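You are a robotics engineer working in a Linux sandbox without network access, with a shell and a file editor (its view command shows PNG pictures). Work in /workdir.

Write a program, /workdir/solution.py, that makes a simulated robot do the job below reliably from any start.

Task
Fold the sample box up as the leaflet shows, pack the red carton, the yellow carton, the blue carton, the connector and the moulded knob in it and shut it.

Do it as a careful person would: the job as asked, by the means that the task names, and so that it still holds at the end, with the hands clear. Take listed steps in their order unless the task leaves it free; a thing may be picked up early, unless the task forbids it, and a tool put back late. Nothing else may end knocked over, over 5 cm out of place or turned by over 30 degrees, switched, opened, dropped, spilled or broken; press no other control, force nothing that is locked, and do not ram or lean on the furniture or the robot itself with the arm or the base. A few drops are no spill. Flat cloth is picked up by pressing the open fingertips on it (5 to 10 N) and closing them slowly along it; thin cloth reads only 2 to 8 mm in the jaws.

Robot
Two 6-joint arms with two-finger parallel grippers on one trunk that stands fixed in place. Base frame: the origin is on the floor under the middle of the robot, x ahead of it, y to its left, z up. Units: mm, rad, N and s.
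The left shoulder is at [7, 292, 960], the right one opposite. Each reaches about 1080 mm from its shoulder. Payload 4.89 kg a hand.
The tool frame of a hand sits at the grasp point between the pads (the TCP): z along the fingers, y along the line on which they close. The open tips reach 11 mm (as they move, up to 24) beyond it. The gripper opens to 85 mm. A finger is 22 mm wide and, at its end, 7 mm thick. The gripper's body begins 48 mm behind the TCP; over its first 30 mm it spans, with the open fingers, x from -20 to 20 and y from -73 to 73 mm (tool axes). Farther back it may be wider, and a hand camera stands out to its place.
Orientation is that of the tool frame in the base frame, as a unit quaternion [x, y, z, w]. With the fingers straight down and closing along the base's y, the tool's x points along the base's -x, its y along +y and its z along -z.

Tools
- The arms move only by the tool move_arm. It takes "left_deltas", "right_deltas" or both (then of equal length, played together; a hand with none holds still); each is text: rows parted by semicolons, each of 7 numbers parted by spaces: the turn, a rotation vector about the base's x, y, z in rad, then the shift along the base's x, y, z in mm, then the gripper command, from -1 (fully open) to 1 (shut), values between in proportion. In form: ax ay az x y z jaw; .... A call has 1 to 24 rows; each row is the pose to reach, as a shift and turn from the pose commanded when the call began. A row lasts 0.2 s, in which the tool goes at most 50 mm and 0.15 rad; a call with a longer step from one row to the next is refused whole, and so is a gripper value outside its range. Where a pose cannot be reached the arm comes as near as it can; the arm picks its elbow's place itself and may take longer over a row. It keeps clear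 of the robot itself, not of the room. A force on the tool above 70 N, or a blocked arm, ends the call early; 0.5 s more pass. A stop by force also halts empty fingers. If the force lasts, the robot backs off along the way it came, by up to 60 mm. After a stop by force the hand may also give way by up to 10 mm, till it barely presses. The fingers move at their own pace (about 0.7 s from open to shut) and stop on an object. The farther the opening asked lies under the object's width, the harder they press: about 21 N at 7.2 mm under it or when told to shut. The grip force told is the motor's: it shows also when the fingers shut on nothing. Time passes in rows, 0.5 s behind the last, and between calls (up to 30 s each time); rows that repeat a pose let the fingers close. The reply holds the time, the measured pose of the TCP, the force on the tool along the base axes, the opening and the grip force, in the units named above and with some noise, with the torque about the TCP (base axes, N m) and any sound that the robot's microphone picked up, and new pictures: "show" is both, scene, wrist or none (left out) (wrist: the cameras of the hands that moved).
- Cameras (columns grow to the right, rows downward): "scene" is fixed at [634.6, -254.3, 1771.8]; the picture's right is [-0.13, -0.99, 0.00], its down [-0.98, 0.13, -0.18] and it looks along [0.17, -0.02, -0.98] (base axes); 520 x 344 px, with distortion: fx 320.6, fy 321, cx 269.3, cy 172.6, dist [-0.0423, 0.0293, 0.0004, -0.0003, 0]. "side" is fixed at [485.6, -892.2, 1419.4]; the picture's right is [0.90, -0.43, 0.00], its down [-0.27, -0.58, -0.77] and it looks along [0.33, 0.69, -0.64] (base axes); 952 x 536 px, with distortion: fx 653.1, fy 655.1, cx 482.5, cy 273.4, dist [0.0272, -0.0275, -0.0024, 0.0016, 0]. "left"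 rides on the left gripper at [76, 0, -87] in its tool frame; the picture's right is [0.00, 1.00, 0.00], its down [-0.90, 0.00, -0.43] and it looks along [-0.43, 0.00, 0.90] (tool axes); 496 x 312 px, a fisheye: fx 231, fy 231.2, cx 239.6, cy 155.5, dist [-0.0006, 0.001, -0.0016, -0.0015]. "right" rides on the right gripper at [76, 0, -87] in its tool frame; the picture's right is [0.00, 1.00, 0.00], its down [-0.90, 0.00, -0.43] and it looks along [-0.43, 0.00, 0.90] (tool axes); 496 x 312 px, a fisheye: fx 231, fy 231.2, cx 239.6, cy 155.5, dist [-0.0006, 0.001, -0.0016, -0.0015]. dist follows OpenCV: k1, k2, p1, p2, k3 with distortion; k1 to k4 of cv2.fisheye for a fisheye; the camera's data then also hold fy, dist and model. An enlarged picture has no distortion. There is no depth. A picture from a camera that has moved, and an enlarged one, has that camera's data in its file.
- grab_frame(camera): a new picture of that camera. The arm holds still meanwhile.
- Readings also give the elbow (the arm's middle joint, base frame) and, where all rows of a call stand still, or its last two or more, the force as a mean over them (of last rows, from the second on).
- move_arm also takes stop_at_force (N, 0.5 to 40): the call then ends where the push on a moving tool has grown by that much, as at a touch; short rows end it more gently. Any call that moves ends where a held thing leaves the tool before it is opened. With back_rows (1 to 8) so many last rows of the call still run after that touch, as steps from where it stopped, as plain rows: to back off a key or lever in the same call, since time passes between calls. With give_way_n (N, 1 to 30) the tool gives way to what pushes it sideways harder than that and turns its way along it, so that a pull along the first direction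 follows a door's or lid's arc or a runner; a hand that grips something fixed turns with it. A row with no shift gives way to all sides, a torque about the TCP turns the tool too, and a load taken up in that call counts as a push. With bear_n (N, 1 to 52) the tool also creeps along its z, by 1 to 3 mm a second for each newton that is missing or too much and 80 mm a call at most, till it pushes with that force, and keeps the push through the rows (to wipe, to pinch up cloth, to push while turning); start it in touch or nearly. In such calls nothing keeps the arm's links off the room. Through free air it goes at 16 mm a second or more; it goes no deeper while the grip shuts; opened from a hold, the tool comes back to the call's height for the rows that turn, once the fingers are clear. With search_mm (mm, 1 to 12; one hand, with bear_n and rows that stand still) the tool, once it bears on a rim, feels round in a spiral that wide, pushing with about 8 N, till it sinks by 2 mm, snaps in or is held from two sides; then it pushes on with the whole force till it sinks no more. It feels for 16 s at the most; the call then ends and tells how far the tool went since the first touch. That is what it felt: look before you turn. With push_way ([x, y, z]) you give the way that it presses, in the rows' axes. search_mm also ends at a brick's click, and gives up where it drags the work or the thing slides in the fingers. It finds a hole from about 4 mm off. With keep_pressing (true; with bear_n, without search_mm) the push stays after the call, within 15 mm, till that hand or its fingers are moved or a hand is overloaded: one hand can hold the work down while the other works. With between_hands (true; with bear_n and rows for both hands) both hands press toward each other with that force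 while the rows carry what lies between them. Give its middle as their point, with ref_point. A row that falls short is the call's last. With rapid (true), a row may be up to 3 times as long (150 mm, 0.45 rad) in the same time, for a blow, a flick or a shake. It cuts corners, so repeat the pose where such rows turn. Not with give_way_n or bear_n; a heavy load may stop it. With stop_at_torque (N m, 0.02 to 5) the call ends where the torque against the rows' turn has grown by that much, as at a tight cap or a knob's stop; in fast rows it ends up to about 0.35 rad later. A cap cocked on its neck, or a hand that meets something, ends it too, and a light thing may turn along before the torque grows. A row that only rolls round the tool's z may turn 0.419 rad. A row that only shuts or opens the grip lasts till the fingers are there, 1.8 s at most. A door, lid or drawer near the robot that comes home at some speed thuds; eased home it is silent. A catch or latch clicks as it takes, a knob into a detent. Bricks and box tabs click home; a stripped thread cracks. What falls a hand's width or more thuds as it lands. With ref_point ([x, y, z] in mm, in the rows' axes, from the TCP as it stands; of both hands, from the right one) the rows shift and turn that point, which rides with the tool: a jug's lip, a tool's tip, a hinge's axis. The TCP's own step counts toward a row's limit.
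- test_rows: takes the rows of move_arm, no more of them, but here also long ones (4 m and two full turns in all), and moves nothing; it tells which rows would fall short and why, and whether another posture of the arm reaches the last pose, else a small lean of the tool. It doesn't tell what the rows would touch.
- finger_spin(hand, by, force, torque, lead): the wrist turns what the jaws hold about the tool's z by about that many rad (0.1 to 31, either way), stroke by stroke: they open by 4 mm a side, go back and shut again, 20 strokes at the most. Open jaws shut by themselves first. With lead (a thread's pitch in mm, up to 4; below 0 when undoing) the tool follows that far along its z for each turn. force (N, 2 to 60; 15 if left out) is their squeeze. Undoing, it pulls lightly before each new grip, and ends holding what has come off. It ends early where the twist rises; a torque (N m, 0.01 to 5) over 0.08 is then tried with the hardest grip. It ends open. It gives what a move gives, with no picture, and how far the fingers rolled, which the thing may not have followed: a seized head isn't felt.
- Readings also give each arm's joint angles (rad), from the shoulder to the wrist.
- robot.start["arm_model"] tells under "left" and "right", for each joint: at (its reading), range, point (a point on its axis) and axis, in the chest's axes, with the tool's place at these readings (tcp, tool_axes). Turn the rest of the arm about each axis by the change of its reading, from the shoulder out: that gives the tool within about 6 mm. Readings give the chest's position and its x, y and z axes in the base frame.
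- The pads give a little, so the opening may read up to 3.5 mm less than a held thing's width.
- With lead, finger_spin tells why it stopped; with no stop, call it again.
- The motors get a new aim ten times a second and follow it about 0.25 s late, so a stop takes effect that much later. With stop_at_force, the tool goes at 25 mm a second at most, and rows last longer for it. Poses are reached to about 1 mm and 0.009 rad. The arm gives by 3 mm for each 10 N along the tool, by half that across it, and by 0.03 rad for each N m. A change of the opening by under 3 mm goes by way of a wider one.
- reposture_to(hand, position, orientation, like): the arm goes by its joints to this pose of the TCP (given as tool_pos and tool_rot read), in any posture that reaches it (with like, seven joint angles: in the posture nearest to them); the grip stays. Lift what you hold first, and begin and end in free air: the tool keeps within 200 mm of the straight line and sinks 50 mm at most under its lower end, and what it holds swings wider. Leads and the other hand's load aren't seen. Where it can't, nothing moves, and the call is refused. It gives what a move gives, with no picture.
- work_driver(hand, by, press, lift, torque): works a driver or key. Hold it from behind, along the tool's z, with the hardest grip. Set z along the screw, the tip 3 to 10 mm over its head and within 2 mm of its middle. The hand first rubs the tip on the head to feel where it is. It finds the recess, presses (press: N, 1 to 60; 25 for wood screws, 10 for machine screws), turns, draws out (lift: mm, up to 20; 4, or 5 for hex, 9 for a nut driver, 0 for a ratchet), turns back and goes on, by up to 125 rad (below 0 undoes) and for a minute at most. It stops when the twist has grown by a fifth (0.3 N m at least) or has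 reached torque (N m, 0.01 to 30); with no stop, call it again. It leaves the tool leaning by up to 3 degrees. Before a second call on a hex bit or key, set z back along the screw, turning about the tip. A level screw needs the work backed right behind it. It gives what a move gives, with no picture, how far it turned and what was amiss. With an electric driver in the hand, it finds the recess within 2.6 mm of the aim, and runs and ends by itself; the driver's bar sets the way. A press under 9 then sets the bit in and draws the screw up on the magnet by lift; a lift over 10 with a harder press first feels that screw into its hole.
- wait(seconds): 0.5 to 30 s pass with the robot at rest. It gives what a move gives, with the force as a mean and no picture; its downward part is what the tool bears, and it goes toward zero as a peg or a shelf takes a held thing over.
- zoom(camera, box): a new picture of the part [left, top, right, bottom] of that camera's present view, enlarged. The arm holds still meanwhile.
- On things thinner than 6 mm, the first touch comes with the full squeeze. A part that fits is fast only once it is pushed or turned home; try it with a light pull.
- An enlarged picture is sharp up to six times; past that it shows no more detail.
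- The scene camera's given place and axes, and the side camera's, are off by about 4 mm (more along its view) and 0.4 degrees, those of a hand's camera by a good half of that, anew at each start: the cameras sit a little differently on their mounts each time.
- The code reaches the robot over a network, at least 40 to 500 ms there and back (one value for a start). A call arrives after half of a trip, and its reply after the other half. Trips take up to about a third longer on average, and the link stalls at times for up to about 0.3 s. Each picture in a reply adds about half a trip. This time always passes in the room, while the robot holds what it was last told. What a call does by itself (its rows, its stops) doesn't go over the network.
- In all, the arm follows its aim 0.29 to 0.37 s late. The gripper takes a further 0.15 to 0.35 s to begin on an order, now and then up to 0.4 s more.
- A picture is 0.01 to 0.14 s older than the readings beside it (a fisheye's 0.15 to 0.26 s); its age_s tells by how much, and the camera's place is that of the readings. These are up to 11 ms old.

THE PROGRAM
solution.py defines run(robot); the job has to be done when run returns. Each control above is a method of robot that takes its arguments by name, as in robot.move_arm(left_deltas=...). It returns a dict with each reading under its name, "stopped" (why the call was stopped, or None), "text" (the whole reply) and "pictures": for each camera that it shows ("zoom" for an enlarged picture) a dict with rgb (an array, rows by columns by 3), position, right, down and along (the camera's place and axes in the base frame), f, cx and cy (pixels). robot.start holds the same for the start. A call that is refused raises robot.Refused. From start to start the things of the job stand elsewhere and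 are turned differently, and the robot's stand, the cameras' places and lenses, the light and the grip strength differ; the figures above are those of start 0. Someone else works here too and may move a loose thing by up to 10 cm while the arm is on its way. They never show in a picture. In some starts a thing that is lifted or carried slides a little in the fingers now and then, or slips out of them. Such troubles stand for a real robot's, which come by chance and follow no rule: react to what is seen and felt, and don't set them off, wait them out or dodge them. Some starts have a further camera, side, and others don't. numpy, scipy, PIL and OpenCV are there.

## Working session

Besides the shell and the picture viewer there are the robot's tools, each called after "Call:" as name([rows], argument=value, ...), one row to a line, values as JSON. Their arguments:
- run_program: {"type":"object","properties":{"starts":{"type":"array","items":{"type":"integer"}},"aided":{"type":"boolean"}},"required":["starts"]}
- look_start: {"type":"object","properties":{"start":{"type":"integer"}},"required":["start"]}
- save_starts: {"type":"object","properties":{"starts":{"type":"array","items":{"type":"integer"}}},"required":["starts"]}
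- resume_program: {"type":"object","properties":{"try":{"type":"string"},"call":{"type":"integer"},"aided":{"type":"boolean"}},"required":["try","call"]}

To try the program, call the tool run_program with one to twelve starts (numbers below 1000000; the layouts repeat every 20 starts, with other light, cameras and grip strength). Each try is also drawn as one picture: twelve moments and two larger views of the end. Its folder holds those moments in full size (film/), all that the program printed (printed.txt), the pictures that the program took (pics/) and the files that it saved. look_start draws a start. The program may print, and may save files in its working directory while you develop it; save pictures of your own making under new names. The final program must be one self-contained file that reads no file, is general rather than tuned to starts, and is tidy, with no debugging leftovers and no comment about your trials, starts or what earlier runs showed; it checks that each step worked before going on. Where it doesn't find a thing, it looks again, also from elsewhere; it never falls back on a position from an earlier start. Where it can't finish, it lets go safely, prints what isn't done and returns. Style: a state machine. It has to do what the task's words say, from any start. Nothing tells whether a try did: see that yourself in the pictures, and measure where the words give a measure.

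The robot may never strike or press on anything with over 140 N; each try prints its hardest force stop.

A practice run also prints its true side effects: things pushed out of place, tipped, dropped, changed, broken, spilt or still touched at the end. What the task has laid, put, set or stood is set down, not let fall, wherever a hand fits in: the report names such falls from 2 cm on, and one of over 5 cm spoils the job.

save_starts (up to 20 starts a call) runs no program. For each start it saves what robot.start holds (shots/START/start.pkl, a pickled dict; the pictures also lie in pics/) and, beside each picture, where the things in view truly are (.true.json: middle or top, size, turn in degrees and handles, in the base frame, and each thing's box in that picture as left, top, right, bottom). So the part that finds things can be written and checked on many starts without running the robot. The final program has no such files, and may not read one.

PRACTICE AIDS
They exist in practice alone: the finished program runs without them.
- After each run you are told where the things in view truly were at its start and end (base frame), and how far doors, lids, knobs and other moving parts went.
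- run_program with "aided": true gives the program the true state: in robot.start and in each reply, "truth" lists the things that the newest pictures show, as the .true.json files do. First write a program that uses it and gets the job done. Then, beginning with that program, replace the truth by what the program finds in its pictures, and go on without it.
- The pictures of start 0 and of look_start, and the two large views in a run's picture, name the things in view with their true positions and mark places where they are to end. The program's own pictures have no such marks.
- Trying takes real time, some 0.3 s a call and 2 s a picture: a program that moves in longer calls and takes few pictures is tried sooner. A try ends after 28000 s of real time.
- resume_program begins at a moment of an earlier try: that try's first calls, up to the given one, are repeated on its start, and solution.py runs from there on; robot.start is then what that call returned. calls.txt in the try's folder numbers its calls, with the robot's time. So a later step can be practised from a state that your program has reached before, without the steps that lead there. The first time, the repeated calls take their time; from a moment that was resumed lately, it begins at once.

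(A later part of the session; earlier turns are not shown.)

View /workdir/pics/scenes0.png

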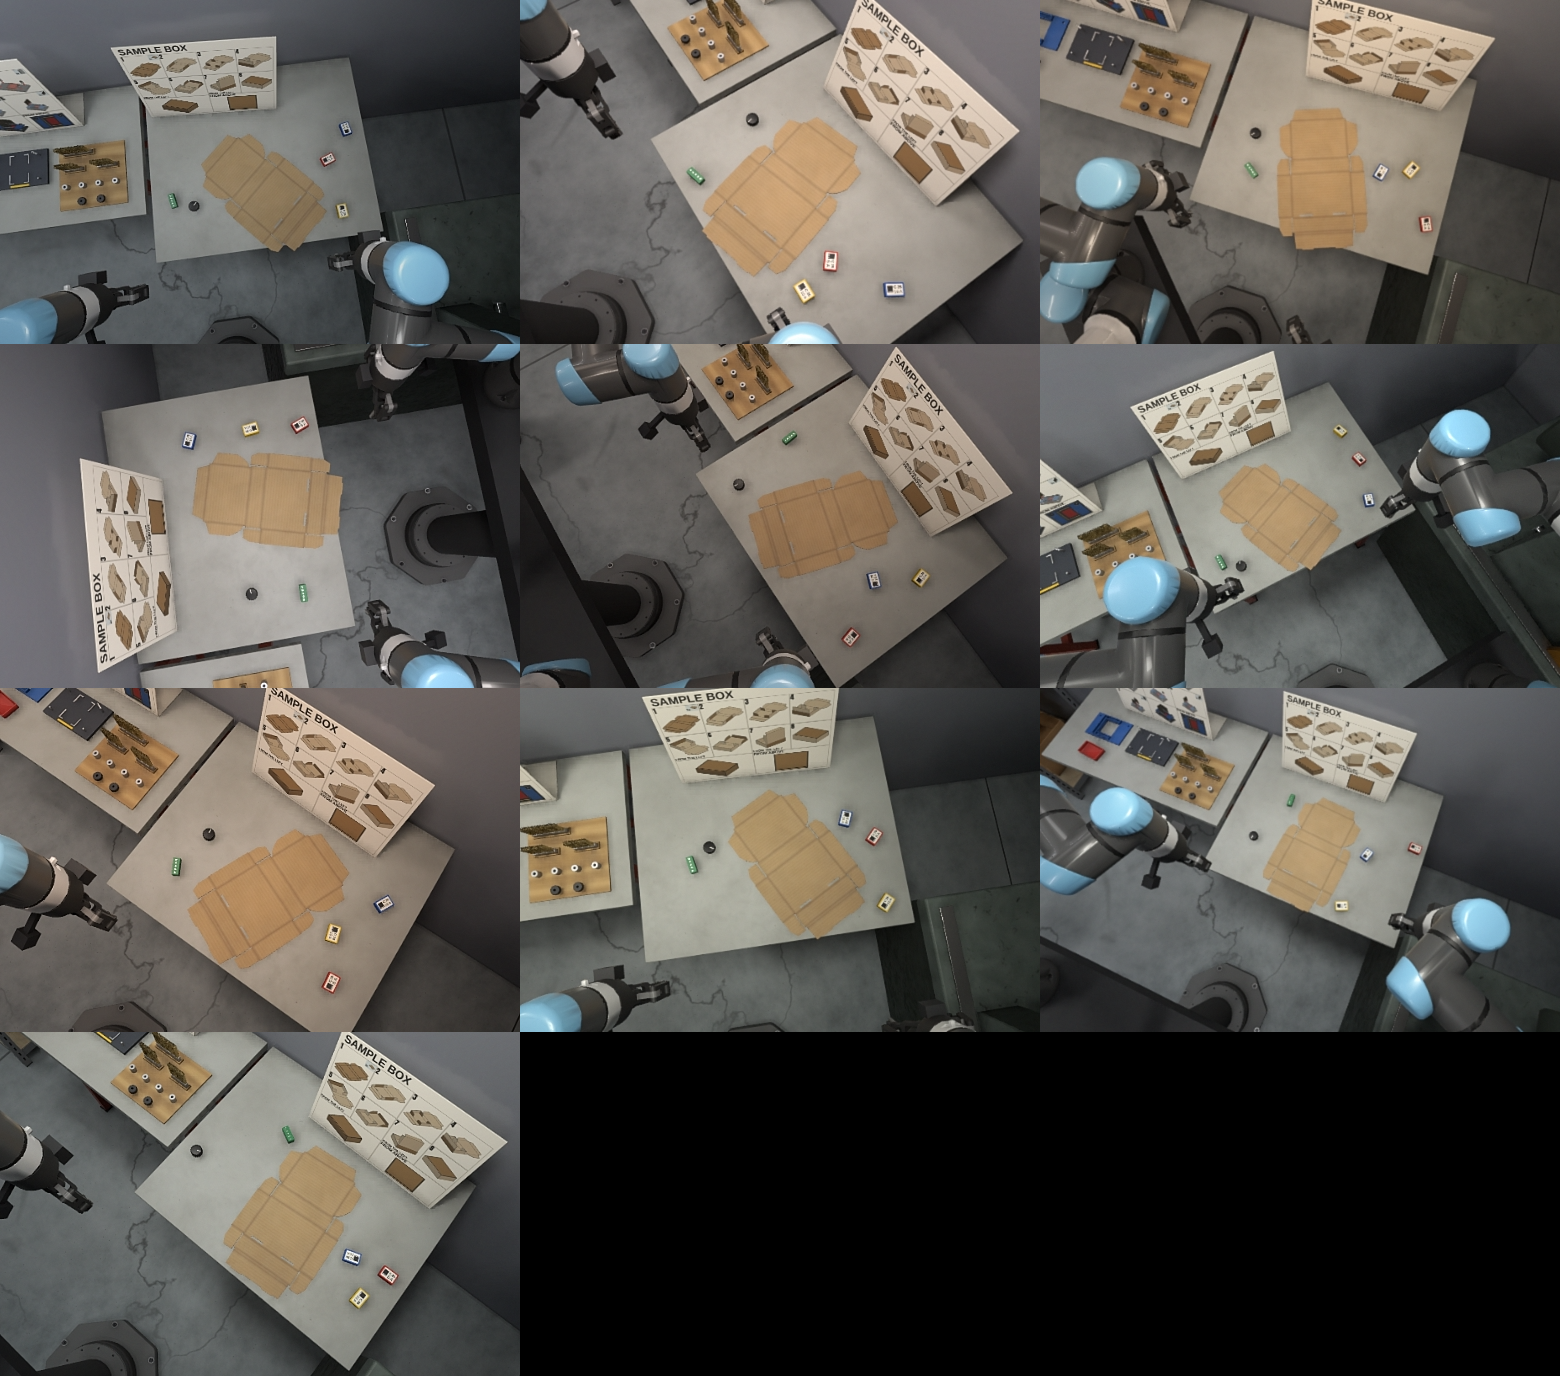

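View /workdir/pics/scenes1.png

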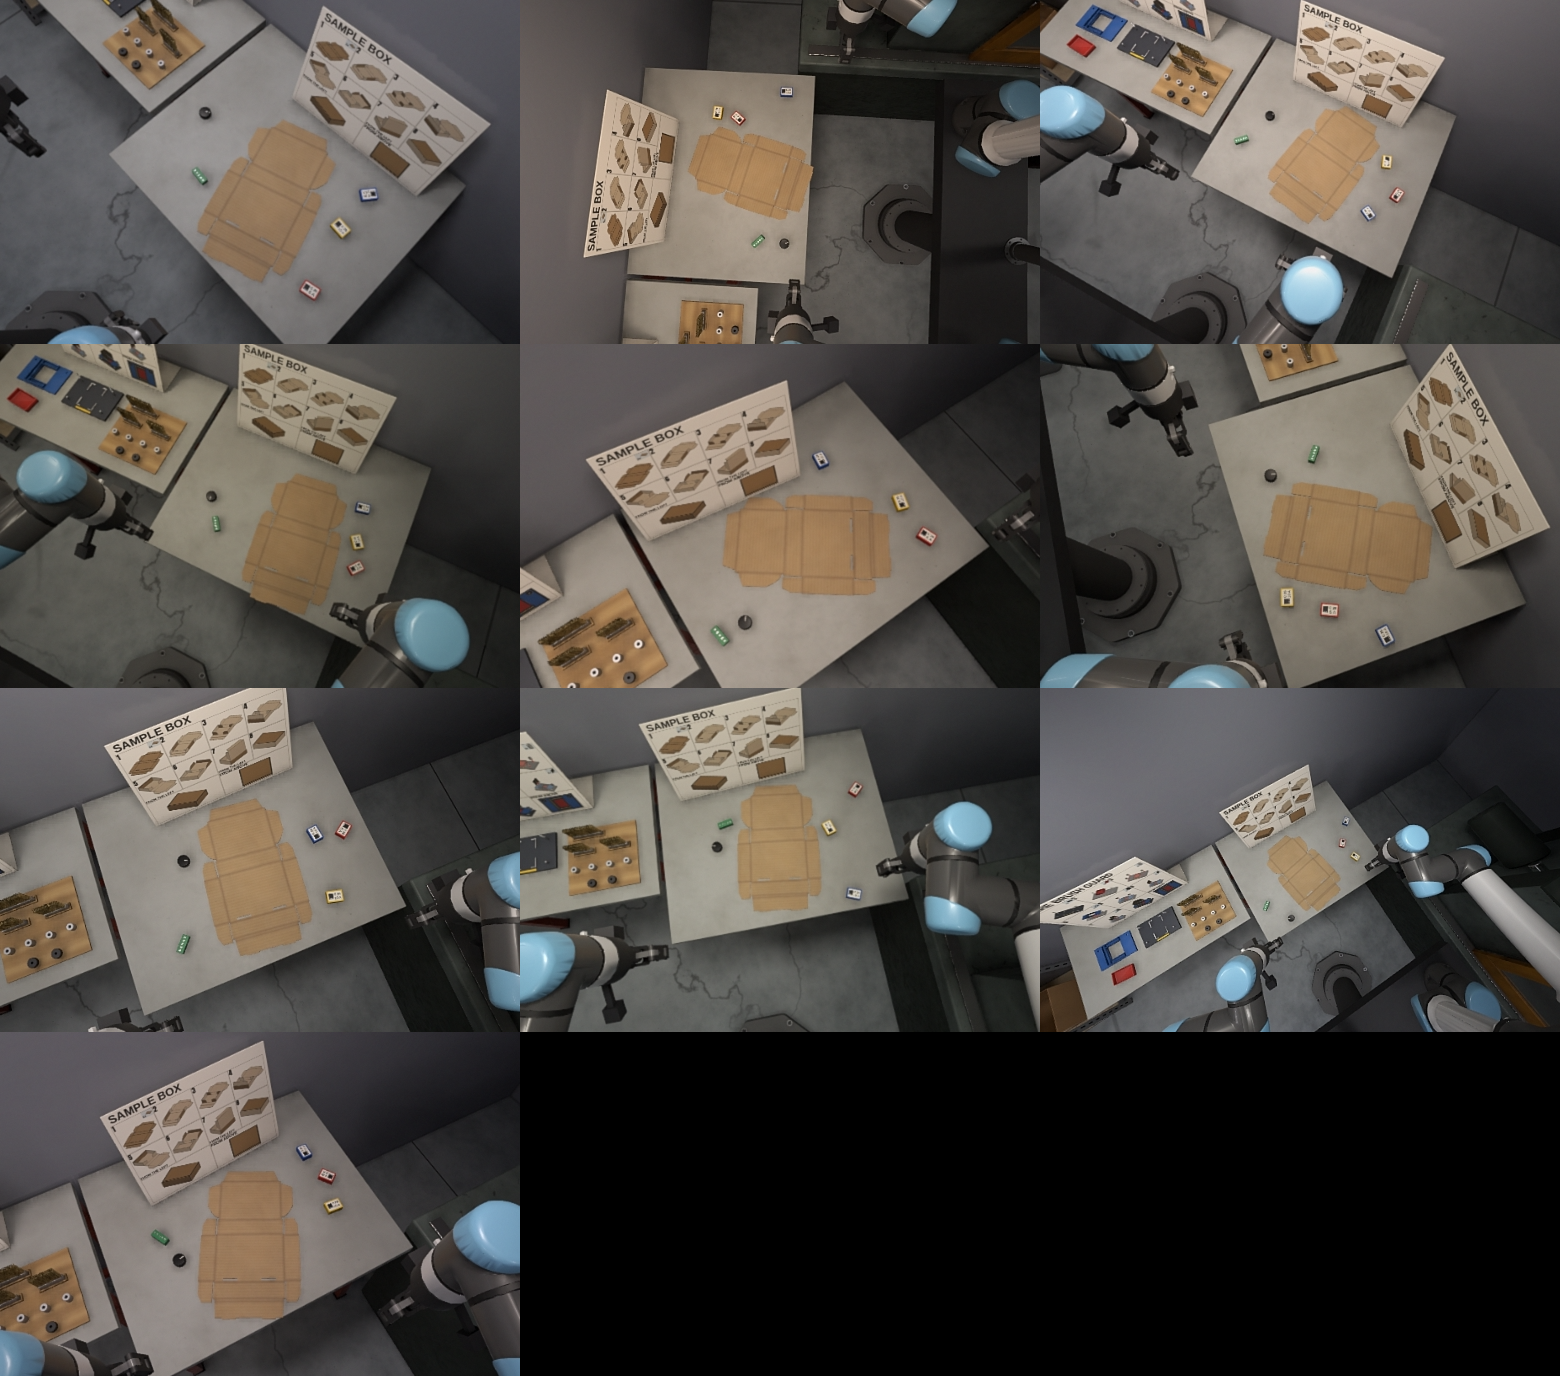

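```bash
cd /workdir; cat > solution.py <<'E'
import numpy as np, json
def run(robot):
    print([m for m in dir(robot) if not m.startswith('_')])
    print(json.dumps(robot.start.get('truth')))
    r=robot.zoom(camera='scene',box=[105,30,285,125])
    print(r['text']); print({k:v for k,v in r['pictures']['zoom'].items() if k!='rgb'}, r['pictures']['zoom']['rgb'].shape)
    for b in ([108,45,198,105],[190,35,280,95],[140,70,280,120]):
        robot.zoom(camera='scene',box=b)
    for b in ([520,10,760,310],[530,20,690,150],[620,80,760,200],[530,100,690,230],[580,160,730,290],[330,220,600,450],[340,310,540,450],[400,220,600,350]):
        r=robot.zoom(camera='side',box=b)
        print(json.dumps(r.get('truth'))[:3000])
    r=robot.zoom(camera='scene',box=[195,125,335,260])
E
```

```text
(no output)
```

Call:
run_program(starts=[0], aided=true)

```text
start 0: the program ran to its end; ended at 5 s after 13 calls; force stops 0; side effects: none; picture: runs/002_start0/film.png
truly, at the start (base frame, mm): sample box middle [735.0, -280.0, 741.0], turned -48.0 degrees; red carton middle [841.0, -471.0, 748.0], turned -70.0 degrees; sample box inside top [736.0, -279.0, 743.0], turned -48.0 degrees; yellow carton middle [671.0, -488.0, 748.0], turned -176.0 degrees; blue carton middle [935.0, -546.0, 748.0], turned 10.0 degrees; connector middle [775.0, 39.0, 748.0], turned 12.0 degrees; moulded knob middle [749.0, -26.0, 748.0], turned -133.0 degrees; sample box inner wall middle [637.0, -369.0, 741.0], turned to 0.0 degrees (shut 90.0, open 0.0); sample box wall top middle [654.0, -353.0, 741.0], turned to -0.0 degrees (shut 90.0, open 0.0); sample box front wall middle [672.0, -337.0, 741.0], turned to -0.0 degrees (shut 90.0, open 0.0); sample box left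 front ear middle [599.0, -259.0, 741.0], turned to -0.0 degrees (shut 90.0, open 0.0); sample box right front ear middle [743.0, -418.0, 741.0], turned to -0.0 degrees (shut 90.0, open 0.0); sample box left side middle [663.0, -201.0, 741.0], turned to 0.0 degrees (shut 90.0, open 0.0); sample box right side middle [807.0, -360.0, 741.0], turned to 0.0 degrees (shut 90.0, open 0.0); sample box left back ear middle [726.0, -145.0, 741.0], turned to 0.0 degrees (shut 90.0, open 0.0); sample box left lid wing middle [794.0, -96.0, 741.0], turned to 0.0 degrees (shut 90.0, open 0.0)
truly, at the end (base frame, mm): sample box middle [735.0, -280.0, 741.0], turned -48.0 degrees; red carton middle [841.0, -471.0, 748.0], turned -70.0 degrees; sample box inside top [736.0, -279.0, 743.0], turned -48.0 degrees; yellow carton middle [671.0, -488.0, 748.0], turned -176.0 degrees; blue carton middle [935.0, -546.0, 748.0], turned 10.0 degrees; connector middle [775.0, 39.0, 748.0], turned 12.0 degrees; moulded knob middle [749.0, -26.0, 748.0], turned -133.0 degrees; sample box inner wall middle [637.0, -369.0, 741.0], turned to 0.0 degrees (shut 90.0, open 0.0); sample box wall top middle [654.0, -353.0, 741.0], turned to -0.0 degrees (shut 90.0, open 0.0); sample box front wall middle [672.0, -337.0, 741.0], turned to -0.0 degrees (shut 90.0, open 0.0); sample box left front ear middle [599.0, -259.0, 741.0], turned to -0.0 degrees (shut 90.0, open 0.0); sample box right front ear middle [743.0, -418.0, 741.0], turned to -0.0 degrees (shut 90.0, open 0.0); sample box left side middle [663.0, -201.0, 741.0], turned to 0.0 degrees (shut 90.0, open 0.0); sample box right side middle [807.0, -360.0, 741.0], turned to 0.0 degrees (shut 90.0, open 0.0); sample box left back ear middle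 [726.0, -145.0, 741.0], turned to 0.0 degrees (shut 90.0, open 0.0); sample box left lid wing middle [794.0, -96.0, 741.0], turned to 0.0 degrees (shut 90.0, open 0.0)
truly, parts that move: sample box inner wall turns from 90 (shut) to 0 (open) degrees: 0 at the start, 0 to 0 on the way, 0 at the end; sample box wall top turns from 90 (shut) to 0 (open) degrees: -0 at the start, -0 to -0 on the way, -0 at the end; sample box front wall turns from 90 (shut) to 0 (open) degrees: -0 at the start, -0 to -0 on the way, -0 at the end; sample box left front ear turns from 90 (shut) to 0 (open) degrees: -0 at the start, -0 to -0 on the way, -0 at the end; sample box right front ear turns from 90 (shut) to 0 (open) degrees: -0 at the start, -0 to -0 on the way, -0 at the end; sample box left side turns from 90 (shut) to 0 (open) degrees: 0 at the start, 0 to 0 on the way, 0 at the end; sample box right side turns from 90 (shut) to 0 (open) degrees: 0 at the start, 0 to 0 on the way, 0 at the end; sample box left back ear turns from 90 (shut) to 0 (open) degrees: 0 at the start, 0 to 0 on the way, 0 at the end
[736.0, -279.0, 743.0], "size": [146.0, 91.0], "yaw": -48.0}, {"name": "yellow carton", "centre": [671.0, -488.0, 748.0], "size": [42.0, 30.0, 17.0], "yaw": -176.0, "tilt": 0, "foot_top_z": [740.0, 757.0]}, {"name": "blue carton", "centre": [935.0, -546.0, 748.0], "size": [42.0, 30.0, 17.0], "yaw": 10.0, "tilt": 0, "foot_top_z": [740.0, 757.0]}, {"name": "connector", "centre": [775.0, 39.0, 748.0], "size": [46.0, 18.0, 17.0], "yaw": 12.0, "tilt": 0, "foot_top_z": [740.0, 757.0]}, {"name": "moulded knob", "centre": [749.0, -26.0, 748.0], "size": [32.0, 32.0, 16.0], "yaw": -133.0, "tilt": 0, "foot_top_z": [740.0, 756.0]}, {"name": "sample box inner wall", "centre": [637.0,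 -369.0, 741.0], "handles": [[628.0, -377.0, 741.0]], "moves": "turns", "axis": [-0.67, 0.74, 0.0], "pivot": [652.0, -355.0, 741.0], "now": 0.0, "shut_open": [90.0, 0.0]}, {"name": "sample box wall top", "centre": [654.0, -353.0, 741.0], "moves": "turns", "axis": [-0.67, 0.74, 0.0], "pivot": [657.0, -351.0, 741.0], "now": -0.0, "shut_open": [90.0, 0.0]}, {"name": "sample box front wall", "centre": [672.0, -337.0, 741.0], "moves": "turns", "axis": [-0.67, 0.74, 0.0], "pivot": [687.0, -323.0, 741.0], "now": -0.0, "shut_open": [90.0, 0.0]}, {"name": "sample box left front ear", "centre": [599.0, -259.0, 741.0], "handles": [[590.0, -278.0, 741.0]], "moves": "turns", "axis": [-0.67, 0.74, 0.0], "pivot": [618.0, -241.0, 741.0], "now": -0.0, "shut_open": [90.0, 0.0]}, {"name": "sample box right front ear", "centre": [743.0, -418.0, 741.0], "handles": [[725.0, -428.0, 741.0]], "moves": "turns", "axis": [-0.67, 0.74, 0.0], "pivot": [762.0, -401.0, 741.0], "now": -0.0, "shut_open": [90.0, 0.0]}, {"name": "sample box left side", "centre": [663.0, -201.0, 741.0], "moves": "turns", "axis": [0.74, 0.67, 0.0], "pivot": [677.0, -216.0, 741.0], "now": 0.0, "shut_open": [90.0, 0.0]}, {"name": "sample box right side", "centre": [807.0, -360.0, 741.0], "moves": "turns", "axis": [-0.74, -0.67, 0.0], "pivot": [793.0, -345.0, 741.0], "now": 0.0, "shut_open": [90.0, 0.0]}, {"name": "sample box left back ear", "centre": [726.0, -145.0, 741.0], "handles": [[744.0, -139.0, 741.0]], "moves": "turns", "axis": [0.67, -0.74, 0.0], "pivot": [708.0, -160.0, 741.0], "now": 0.0, "shut_open": [90.0, 0.0]}, {"name": "sample box left lid wing", "centre": [794.0, -96.0, 741.0], "handles": [[794.0, -83.0, 741.0]], "moves": "turns", "axis": [0.74, 0.67, 0.0], "pivot": [802.0, -109.0, 741.0], "now": 0.0, "shut_open":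 [90.0, 0.0]}]
```

```bash
cd /workdir; ls -R runs | head -70; head -c 600 runs/002_start0/printed.txt; grep -v '^\[{' runs/002_start0/printed.txt | head -50; cat runs/002_start0/calls.txt
```

```text
runs:
002_start0

runs/002_start0:
calls.txt
film
film.png
pics
printed.txt
solution.py

runs/002_start0/film:
00_0s.png
01_0s.png
02_0s.png
03_0s.png
04_0s.png
05_0s.png
06_5s.png
07_5s.png
08_5s.png
09_5s.png
10_5s.png
11_5s.png

runs/002_start0/pics:
000_left.json
000_left.png
000_right.json
000_right.png
000_scene.json
000_scene.png
000_side.json
000_side.png
001_zoom.json
001_zoom.png
002_zoom.json
002_zoom.png
003_zoom.json
003_zoom.png
004_zoom.json
004_zoom.png
005_zoom.json
005_zoom.png
006_zoom.json
006_zoom.png
007_zoom.json
007_zoom.png
008_zoom.json
008_zoom.png
009_zoom.json
009_zoom.png
010_zoom.json
010_zoom.png
011_zoom.json
011_zoom.png
012_zoom.json
012_zoom.png
013_zoom.json
013_zoom.png
['Refused', 'start']
[{"name": "sample box", "centre": [735.0, -280.0, 741.0], "size": [173.0, 128.0, 3.0], "yaw": -48.0, "tilt": 0, "foot_top_z": [740.0, 743.0]}, {"name": "red carton", "centre": [841.0, -471.0, 748.0], "size": [42.0, 30.0, 17.0], "yaw": -70.0, "tilt": 0, "foot_top_z": [740.0, 757.0]}, {"name": "sample box inside", "top": [736.0, -279.0, 743.0], "size": [146.0, 91.0], "yaw": -48.0}, {"name": "yellow carton", "centre": [671.0, -488.0, 748.0], "size": [42.0, 30.0, 17.0], "yaw": -176.0, "tilt": 0, "foot_top_z": [740.0, 757.0]}, {"name": "blue carton", "centre": [935.0, -546.0, 7['Refused', 'start']
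2.85 times; it has an f, cx and cy of its own
{'position': array([ 634.6, -254.3, 1771.8]), 'right': array([-0.1325, -0.9912,  0.    ]), 'down': array([-0.9757,  0.1304, -0.176 ]), 'along': array([ 0.1744, -0.0233, -0.9844]), 'f': 914.3, 'cx': 474.6, 'cy': 447.1, 'age_s': 0.028} (347, 520, 3)
1 0.1 s zoom
2 0.6 s zoom
3 0.9 s zoom
4 1.3 s zoom
5 1.7 s zoom
6 2.1 s zoom
7 2.5 s zoom
8 2.9 s zoom
9 3.2 s zoom
10 3.6 s zoom
11 4.0 s zoom
12 4.4 s zoom
13 4.9 s zoom
```

View /workdir/runs/002_start0/pics/001_zoom.png

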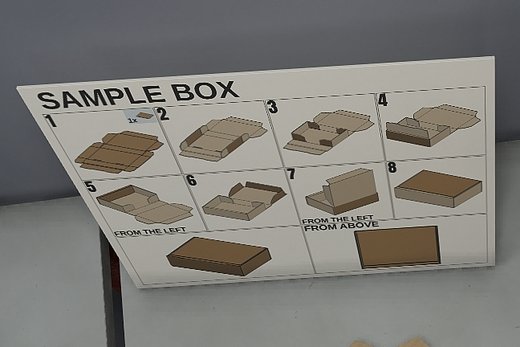

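View /workdir/runs/002_start0/pics/006_zoom.png

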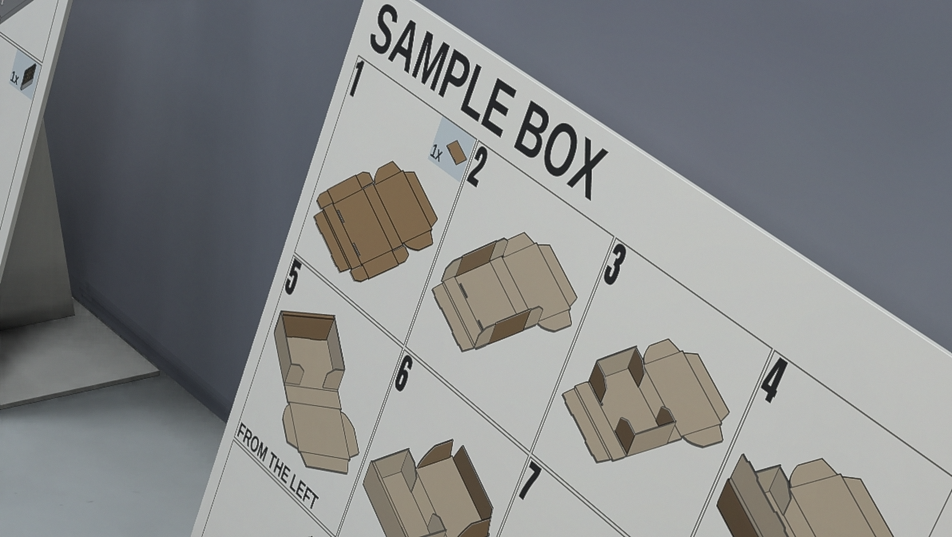

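View /workdir/runs/002_start0/pics/007_zoom.png

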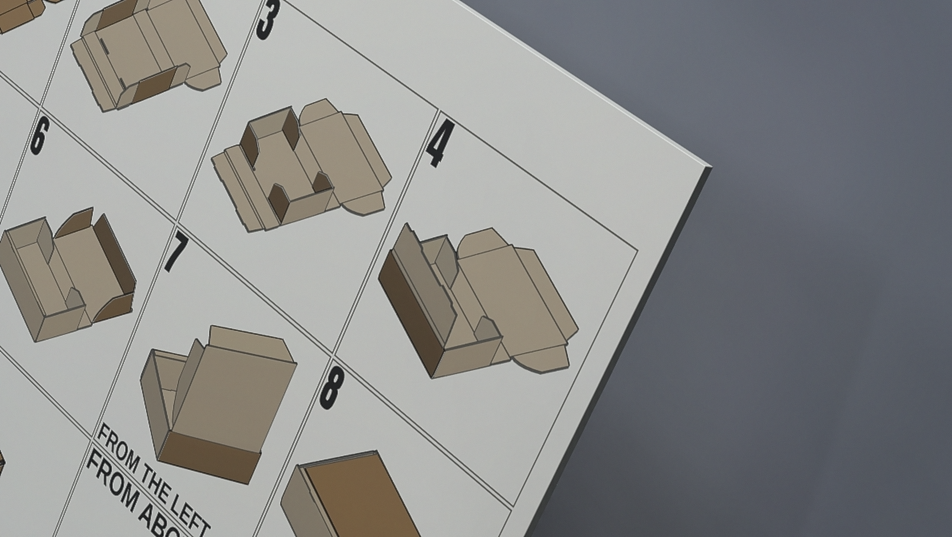

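View /workdir/runs/002_start0/pics/008_zoom.png

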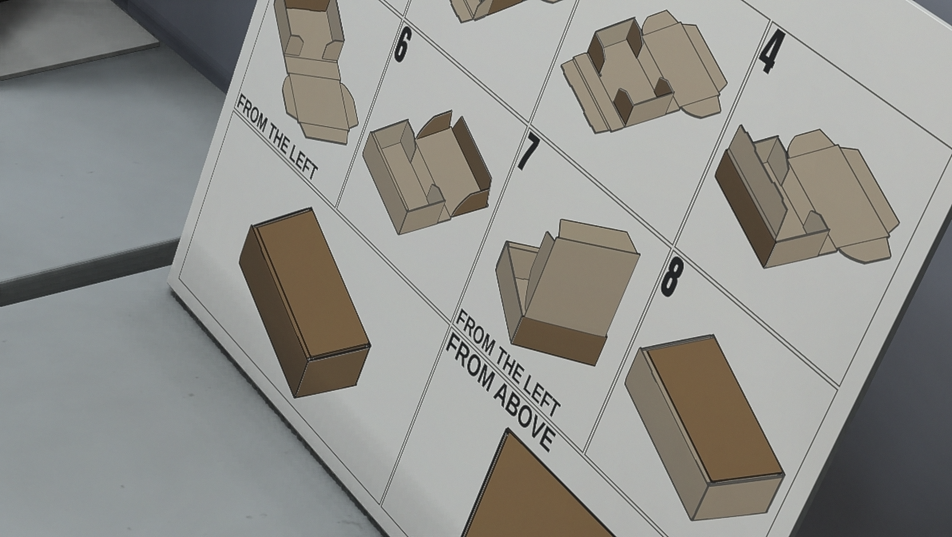

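View /workdir/runs/002_start0/pics/010_zoom.png

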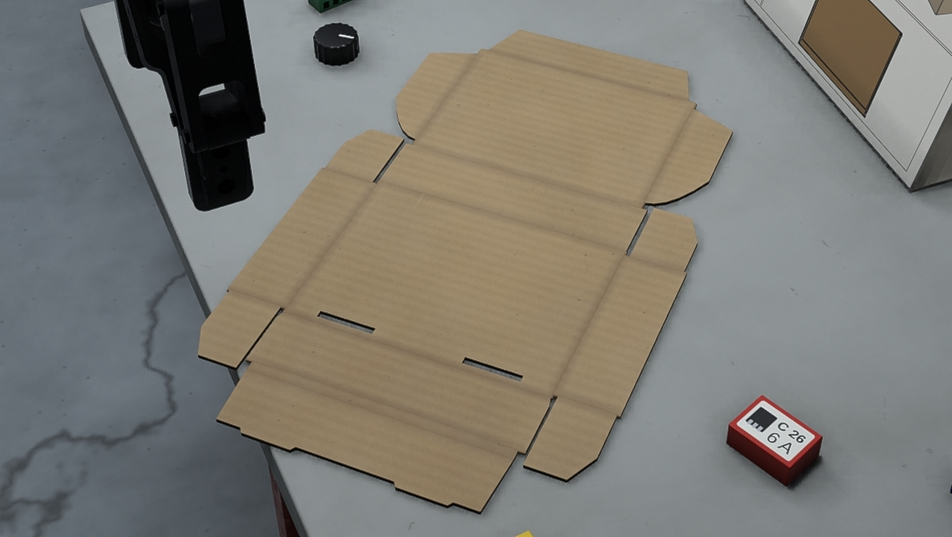

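```bash
cd /workdir; mkdir -p dev; cat > dev/geo.py <<'E'
import pickle,json,glob,numpy as np,collections
acc=collections.defaultdict(lambda:collections.defaultdict(list))
for s in range(20):
    th={}
    for f in glob.glob(f'shots/{s}/pics/*.true.json'):
        for t in json.load(open(f))['things']: th[t['name']]=t
    b=th['sample box']; c=np.array(b['centre']); 
    # refine yaw from pivots
    a=np.radians(b['yaw'])
    R=np.array([[np.cos(a),-np.sin(a),0],[np.sin(a),np.cos(a),0],[0,0,1]])
    for n,t in th.items():
        if 'moves' in t:
            acc[n]['centre'].append(R.T@(t['centre']-c)); acc[n]['pivot'].append(R.T@(t['pivot']-c)); acc[n]['axis'].append(R.T@t['axis'])
            if 'handles' in t: acc[n]['handle'].append(R.T@(t['handles'][0]-c))
            acc[n]['so'].append(t['shut_open'])
        if n=='sample box inside': acc[n]['top'].append(R.T@(t['top']-c))
np.set_printoptions(precision=2,suppress=True)
for n,d in acc.items(): print(n,len(list(d.values())[0]),{k:np.mean(v,0) for k,v in d.items()})
E
python3 dev/geo.py
cat > dev/rect.py <<'E'
import json,numpy as np,cv2,sys
def load(p):
    j=json.load(open(p+'.json')); j['rgb']=cv2.imread(p+'.png')[:,:,::-1]; return j
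def project(cam,P):
    d=np.asarray(P,float)-np.array(cam['position'])
    x=d@np.array(cam['right']);y=d@np.array(cam['down']);z=d@np.array(cam['along'])
    a=x/z;b=y/z
    m=cam.get('model')
    if m=='fisheye':
        r=np.hypot(x,y);th=np.arctan2(r,z);k=cam['dist']
        td=th*(1+k[0]*th**2+k[1]*th**4+k[2]*th**6+k[3]*th**8)
        a=td*x/np.maximum(r,1e-9);b=td*y/np.maximum(r,1e-9)
    elif m=='radial':
        k=cam['dist'];r2=a*a+b*b;g=1+k[0]*r2+k[1]*r2**2+k[4]*r2**3
        a,b=a*g+2*k[2]*a*b+k[3]*(r2+2*a*a),b*g+k[2]*(r2+2*b*b)+2*k[3]*a*b
    return np.stack([cam['f']*a+cam['cx'],cam.get('fy',cam['f'])*b+cam['cy']],-1)
def rectify(cam,c,yaw,z,ur,vr,s):
    u=np.arange(ur[0],ur[1],1/s);v=np.arange(vr[1],vr[0],-1/s)
    U,V=np.meshgrid(u,v);a=np.radians(yaw)
    P=np.stack([c[0]+U*np.cos(a)-V*np.sin(a),c[1]+U*np.sin(a)+V*np.cos(a),z+0*U],-1)
    q=project(cam,P).astype(np.float32)
    return cv2.remap(np.ascontiguousarray(cam['rgb']),q[...,0],q[...,1],cv2.INTER_CUBIC)
if __name__=='__main__':
    cam=load('runs/002_start0/pics/010_zoom')
    im=rectify(cam,(735,-280),-48,743,(-150,150),(-160,250),3.5).copy()
    s=3.5
    for u in range(-150,151,10):
        x=int((u+150)*s); cv2.line(im,(x,0),(x,8 if u%50 else 20),(255,0,0)); 
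        if u%50==0: cv2.putText(im,str(u),(x,30),0,0.5,(255,0,0))
    for v in range(-160,251,10):
        y=int((250-v)*s); cv2.line(im,(0,y),(8 if v%50 else 20,y),(255,0,0)); 
        if v%50==0: cv2.putText(im,str(v),(22,y),0,0.5,(255,0,0))
    cv2.imwrite('pics/rect0.png',im[:,:,::-1])
E
python3 dev/rect.py
```

```text
sample box inside 20 {'top': array([0.08, 1.93, 2.  ])}
sample box inner wall 20 {'centre': array([   0.09, -131.97,    0.  ]), 'pivot': array([   0.05, -111.71,    0.  ]), 'axis': array([-1., -0.,  0.]), 'handle': array([   0.13, -144.  ,    0.  ]), 'so': array([90.,  0.])}
sample box wall top 19 {'centre': array([   0.02, -108.46,    0.  ]), 'pivot': array([   0.14, -104.92,    0.  ]), 'axis': array([-1., -0.,  0.]), 'so': array([90.,  0.])}
sample box front wall 18 {'centre': array([  0.18, -84.62,   0.  ]), 'pivot': array([  0.1 , -63.82,   0.  ]), 'axis': array([-1., -0.,  0.]), 'so': array([90.,  0.])}
sample box left front ear 20 {'centre': array([-106.94,  -86.27,    0.  ]), 'pivot': array([-107.68,  -60.63,    0.  ]), 'axis': array([-1., -0.,  0.]), 'handle': array([ -98.46, -105.82,    0.  ]), 'so': array([90.,  0.])}
sample box right front ear 20 {'centre': array([107.08, -86.06,   0.  ]), 'pivot': array([107.85, -60.42,   0.  ]), 'axis': array([-1., -0.,  0.]), 'handle': array([ 102.85, -105.69,    0.  ]), 'so': array([90.,  0.])}
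sample box left side 17 {'centre': array([-107.09,    0.16,    0.  ]), 'pivot': array([-86.46,   0.17,   0.  ]), 'axis': array([-0.,  1.,  0.]), 'so': array([90.,  0.])}
sample box right side 15 {'centre': array([107.21,   0.26,   0.  ]), 'pivot': array([86.51,  0.13,  0.  ]), 'axis': array([ 0., -1.,  0.]), 'so': array([90.,  0.])}
sample box left back ear 8 {'centre': array([-106.65,   84.15,    0.  ]), 'pivot': array([-107.63,   60.76,    0.  ]), 'axis': array([1., 0., 0.]), 'handle': array([-98.62, 101.46,   0.  ]), 'so': array([90.,  0.])}
sample box left lid wing 4 {'centre': array([-96.8 , 167.29,   0.  ]), 'pivot': array([-81.75, 164.97,   0.  ]), 'axis': array([-0.,  1.,  0.]), 'handle': array([-106.49,  176.7 ,    0.  ]), 'so': array([90.,  0.])}
sample box right back ear 9 {'centre': array([106.72,  84.46,   0.  ]), 'pivot': array([107.75,  60.93,   0.  ]), 'axis': array([1., 0., 0.]), 'handle': array([102.62, 101.4 ,   0.  ]), 'so': array([90.,  0.])}
sample box right lid wing 1 {'centre': array([ 96.69, 167.08,   0.  ]), 'pivot': array([ 81.83, 164.99,   0.  ]), 'axis': array([-0., -1.,  0.]), 'handle': array([106.47, 176.54,   0.  ]), 'so': array([90.,  0.])}
sample box back wall 1 {'centre': array([-0.8 , 84.71,  0.  ]), 'pivot': array([ 0.01, 64.63,  0.  ]), 'axis': array([ 1., -0.,  0.]), 'so': array([90.,  0.])}
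```

View /workdir/pics/rect0.png

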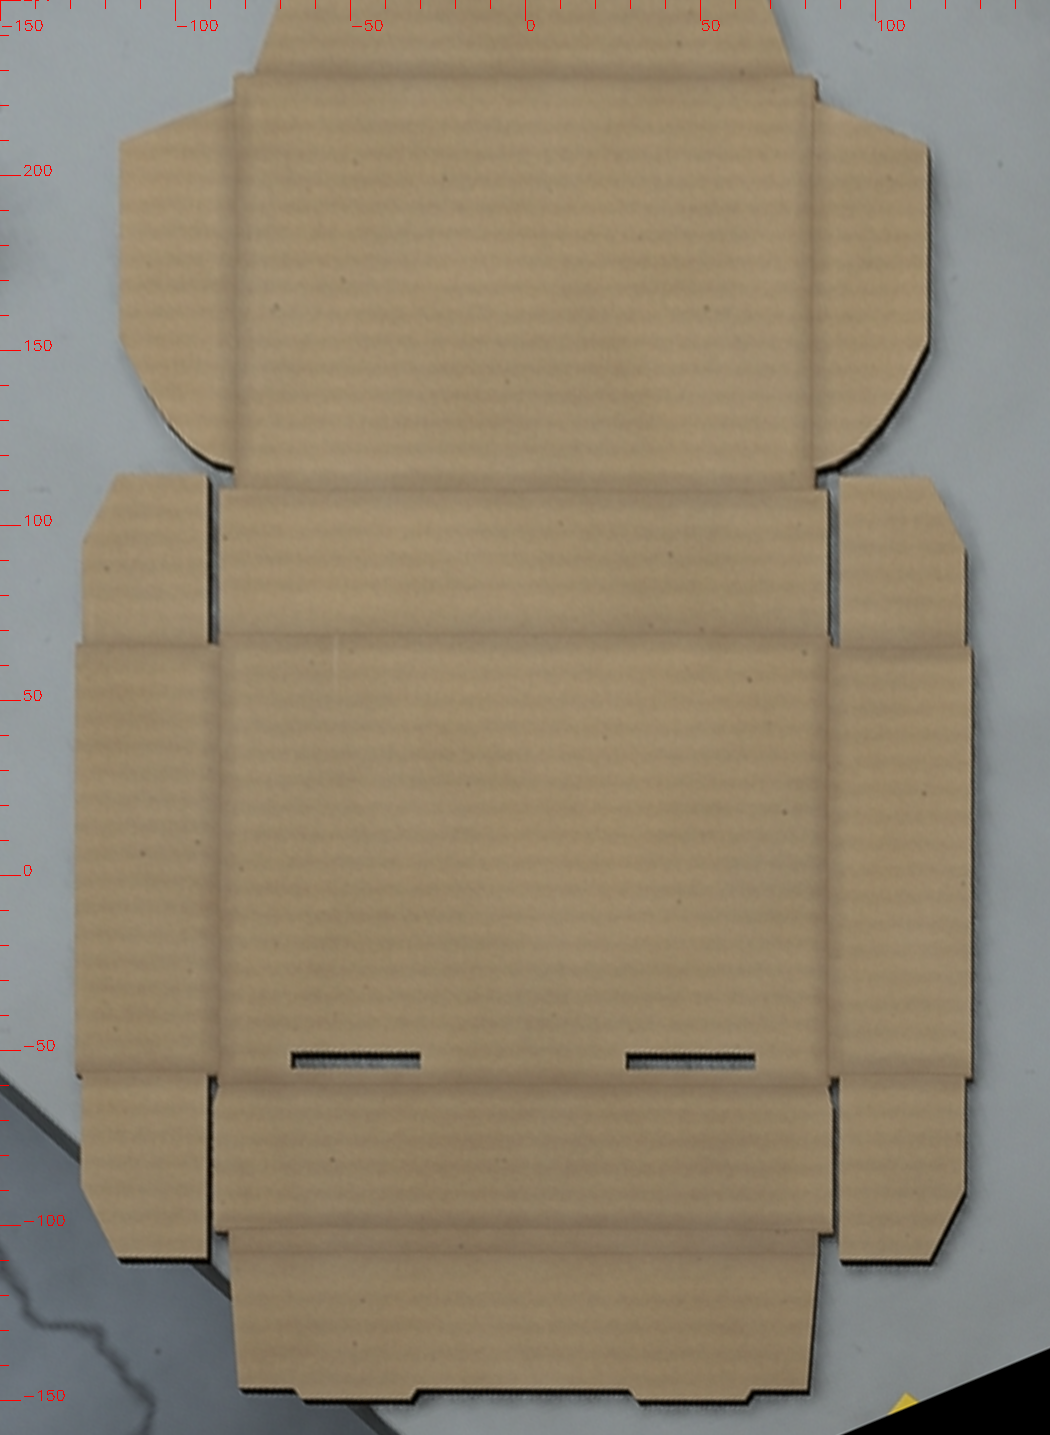

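```bash
cd /workdir
cat > dev/lib.py <<'E'
import numpy as np, json, cv2, pickle
from scipy.spatial.transform import Rotation as Rot
np.set_printoptions(precision=1,suppress=True,linewidth=200)
LOG=open('log.txt','w')
def log(*a):
    print(*a,file=LOG); LOG.flush()
def unit(v):
    v=np.asarray(v,float); return v/np.linalg.norm(v)
def rot(axis,deg): return Rot.from_rotvec(unit(axis)*np.radians(deg)).as_matrix()
def frame(z,x):
    z=unit(z); x=np.asarray(x,float); x=unit(x-z*(x@z)); return np.stack([x,np.cross(z,x),z],1)
def jaw(w): return float(np.clip(1-2*w/85,-1,1))
class Bot:
    def __init__(s,robot):
        s.r=robot; s.last=robot.start; s.cmd={}; s.w={}; s.n=0; s.truth={}
        for h in('left','right'):
            s.sync(h); s.w[h]=85. if robot.start[h+'_gripper_width']>80 else (0 if robot.start[h+'_gripper_width']<3 else robot.start[h+'_gripper_width'])
        s.note(robot.start)
    def note(s,r):
        for t in r.get('truth') or []: s.truth[t['name']]=t
    def pose(s,h): return np.array(s.last[h+'_tool_pos'],float),Rot.from_quat(s.last[h+'_tool_rot']).as_matrix()
    def force(s,h): return np.array(s.last[h+'_wrist_force'],float)
    def sync(s,h): s.cmd[h]=s.pose(h)
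    def call(s,name,**k):
        r=getattr(s.r,name)(**k); s.n+=1; s.note(r)
        if 'left_tool_pos' in r or 'right_tool_pos' in r: s.last={**s.last,**r}
        return r
    def rows(s,paths,**k):
        a={}
        for h,P in paths.items():
            p0,R0=s.cmd[h]; out=[]
            for p,R,w in P:
                out.append(' '.join('%.5f'%x for x in [*Rot.from_matrix(R@R0.T).as_rotvec(),*(p-p0),jaw(w)]))
            a[h+'_deltas']='; '.join(out)
        r=s.call('move_arm',**a,**k)
        for h,P in paths.items():
            s.cmd[h]=(np.array(P[-1][0]),P[-1][1]); s.w[h]=P[-1][2]
            if r['stopped'] or 'bear_n' in k: s.sync(h)
        extra=[l for l in r['text'].split('\n') if not l.startswith(('t:','left_','right_','chest'))]
        log(s.n,'t',r['t'],*[f"{h} p{s.pose(h)[0]} err{s.pose(h)[0]-P[-1][0]} F{s.force(h)} w{s.last[h+'_gripper_width']}" for h,P in paths.items()],r['stopped'] or '',*extra)
        return r
    def move(s,targets,step=40,astep=0.13,**k):
        """targets: hand -> list of (p,R,w) way points, same length"""
        cur={h:(*s.cmd[h],s.w[h]) for h in targets}; P={h:[] for h in targets}
        for i in range(len(next(iter(targets.values())))):
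            n=1; nxt={}
            for h,T in targets.items():
                p,R,w=T[i]; p=cur[h][0] if p is None else np.asarray(p,float); R=cur[h][1] if R is None else R; w=cur[h][2] if w is None else w
                nxt[h]=(p,R,w)
                n=max(n,int(np.ceil(np.linalg.norm(p-cur[h][0])/step)),int(np.ceil(Rot.from_matrix(R@cur[h][1].T).magnitude()/astep)))
            for h in targets:
                p0,R0,w0=cur[h];p,R,w=nxt[h];rv=Rot.from_matrix(R@R0.T).as_rotvec()
                for j in range(1,n+1): P[h].append((p0+(p-p0)*j/n,Rot.from_rotvec(rv*j/n).as_matrix()@R0,w0+(w-w0)*j/n))
            cur=nxt
        N=len(next(iter(P.values())))
        for a in range(0,N,24):
            r=s.rows({h:Q[a:a+24] for h,Q in P.items()},**k)
            if r['stopped']: break
        return r
    def go(s,h,p=None,R=None,w=None,**k): return s.move({h:[(p,R,w)]},**k)
    def zoom_at(s,cam,P,size):
        c=s.cams[cam]; q=project(c,P); d=np.linalg.norm(np.array(c['position'])-P); hh=size/d*c['f']/2
        H,W=c['rgb'].shape[:2]; ww=hh*W/H
        b=[int(max(0,q[0]-ww)),int(max(0,q[1]-hh)),int(min(W,q[0]+ww)),int(min(H,q[1]+hh))]
        return s.call('zoom',camera=cam,box=b)
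    def angles(s,r):
        return {t['name'][11:]:t['now'] for t in r.get('truth') or [] if 'now' in t and t['name'].startswith('sample')}
def project(cam,P):
    d=np.asarray(P,float)-np.array(cam['position'])
    x=d@np.array(cam['right']);y=d@np.array(cam['down']);z=d@np.array(cam['along'])
    a=x/z;b=y/z
    m=cam.get('model')
    if m=='fisheye':
        r=np.hypot(x,y);th=np.arctan2(r,z);k=cam['dist']
        td=th*(1+k[0]*th**2+k[1]*th**4+k[2]*th**6+k[3]*th**8)
        a=td*x/np.maximum(r,1e-9);b=td*y/np.maximum(r,1e-9)
    elif m=='radial':
        k=cam['dist'];r2=a*a+b*b;g=1+k[0]*r2+k[1]*r2**2+k[4]*r2**3
        a,b=a*g+2*k[2]*a*b+k[3]*(r2+2*a*a),b*g+k[2]*(r2+2*b*b)+2*k[3]*a*b
    return np.stack([cam['f']*a+cam['cx'],cam.get('fy',cam['f'])*b+cam['cy']],-1)
E
cat > dev/e1.py <<'E'
def run(robot):
    b=Bot(robot); b.cams=robot.start['pictures']
    c=b.cams['side']; cp=np.array(c['position']); log(cp,c['along'])
    P=cp+np.array(c['along'])*520; log(P)
    al=np.array(c['along']); dn=np.array(c['down'])
    # gripper seen square on
    for x in (al,np.array(c['right'])):
        R=frame(dn,x)
        r=b.call('reposture_to',hand='right',position=list(P+dn*40),orientation=list(Rot.from_matrix(R).as_quat())); b.sync('right'); log(r['text'])
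        for w in (85,40,0):
            b.move({'right':[(None,None,w)]*4})
            r=b.zoom_at('side',P,230); 
            pickle.dump((r['pictures']['zoom'],b.pose('right'),b.last['right_gripper_width']),open(f'g_{b.n}.pkl','wb'))
E
cat > mk.sh <<'E'
#!/bin/bash
cd /workdir; cat "$@" > solution.py; python3 -c "import ast;ast.parse(open('solution.py').read())"
E
chmod +x mk.sh; ./mk.sh dev/lib.py dev/e1.py; python3 -c "
import pickle
for s in range(20):
    d=pickle.load(open(f'shots/{s}/start.pkl','rb'));c=d['pictures']['side'];print(s,c['position'],c['along'],c['f'],c['rgb'].shape,d['pictures']['scene']['f'],d['pictures']['left']['f'],d['pictures']['left']['model'],d['pictures']['left']['rgb'].shape)
"
```

```text
0 [ 485.6 -892.2 1419.4] [ 0.3305  0.695  -0.6385] 653.1 (536, 952, 3) 320.6 231.0 fisheye (312, 496, 3)
1 [ 907.4  437.7 1405.1] [-0.1831 -0.731  -0.6574] 590.7 (536, 952, 3) 413.1 231.0 fisheye (312, 496, 3)
2 [1023.8 -112.3 1535.9] [-0.3671  0.5269 -0.7666] 560.9 (536, 952, 3) 353.6 231.0 fisheye (312, 496, 3)
3 [ 586.4 -662.1 1555.5] [ 0.2587  0.5176 -0.8156] 570.8 (536, 952, 3) 357.1 231.0 fisheye (312, 496, 3)
4 [  181.4 -1504.8  1781.3] [ 0.3904  0.7167 -0.5778] 717.1 (536, 952, 3) 358.8 231.0 fisheye (312, 496, 3)
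5 [ 520.2  613.4 1778. ] [ 0.1972 -0.639  -0.7435] 717.1 (536, 952, 3) 310.8 231.0 fisheye (312, 496, 3)
6 [ 509.6  562.5 1732.1] [ 0.3047 -0.6278 -0.7162] 717.1 (536, 952, 3) 381.1 231.0 fisheye (312, 496, 3)
7 [ 297.3 -695.2 1454.9] [ 0.5663  0.4534 -0.6883] 629.3 (536, 952, 3) 375.1 231.0 fisheye (312, 496, 3)
8 [1015.4 -853.8 1475.7] [-0.2624  0.6663 -0.698 ] 544.9 (536, 952, 3) 296.5 231.0 fisheye (312, 496, 3)
9 [ 487.7 -893.8 1401.4] [ 0.4782  0.6337 -0.6081] 664.4 (536, 952, 3) 390.8 231.0 fisheye (312, 496, 3)
10 [ 539.1  456.7 1380.9] [ 0.3567 -0.7534 -0.5524] 717.1 (536, 952, 3) 409.3 231.0 fisheye (312, 496, 3)
11 [ 691.  -760.8 1582. ] [ 0.0397  0.5917 -0.8052] 595.3 (536, 952, 3) 303.0 231.0 fisheye (312, 496, 3)
12 [ 645.4  393.2 1438.4] [ 0.2572 -0.6877 -0.6789] 649.9 (536, 952, 3) 306.0 231.0 fisheye (312, 496, 3)
13 [ 571.3 -842.6 1375.3] [ 0.2328  0.7517 -0.617 ] 631.8 (536, 952, 3) 328.0 231.0 fisheye (312, 496, 3)
14 [ 587.   756.2 1626.9] [ 0.2073 -0.7447 -0.6344] 717.1 (536, 952, 3) 410.7 231.0 fisheye (312, 496, 3)
15 [ 618.6  308.1 1500.7] [ 0.2553 -0.6418 -0.7231] 628.8 (536, 952, 3) 403.1 231.0 fisheye (312, 496, 3)
16 [  404.6 -1492.2  1807.2] [ 0.2517  0.773  -0.5824] 717.1 (536, 952, 3) 383.8 231.0 fisheye (312, 496, 3)
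17 [ 937.6 -643.4 1620.5] [-0.2586  0.4725 -0.8425] 469.4 (536, 952, 3) 337.2 231.0 fisheye (312, 496, 3)
18 [ 372.7 1101.9 1775.4] [ 0.2342 -0.802  -0.5494] 717.1 (536, 952, 3) 201.6 231.0 fisheye (312, 496, 3)
19 [  340.3 -1060.5  1682. ] [ 0.3833  0.6458 -0.6604] 717.1 (536, 952, 3) 397.6 231.0 fisheye (312, 496, 3)
```

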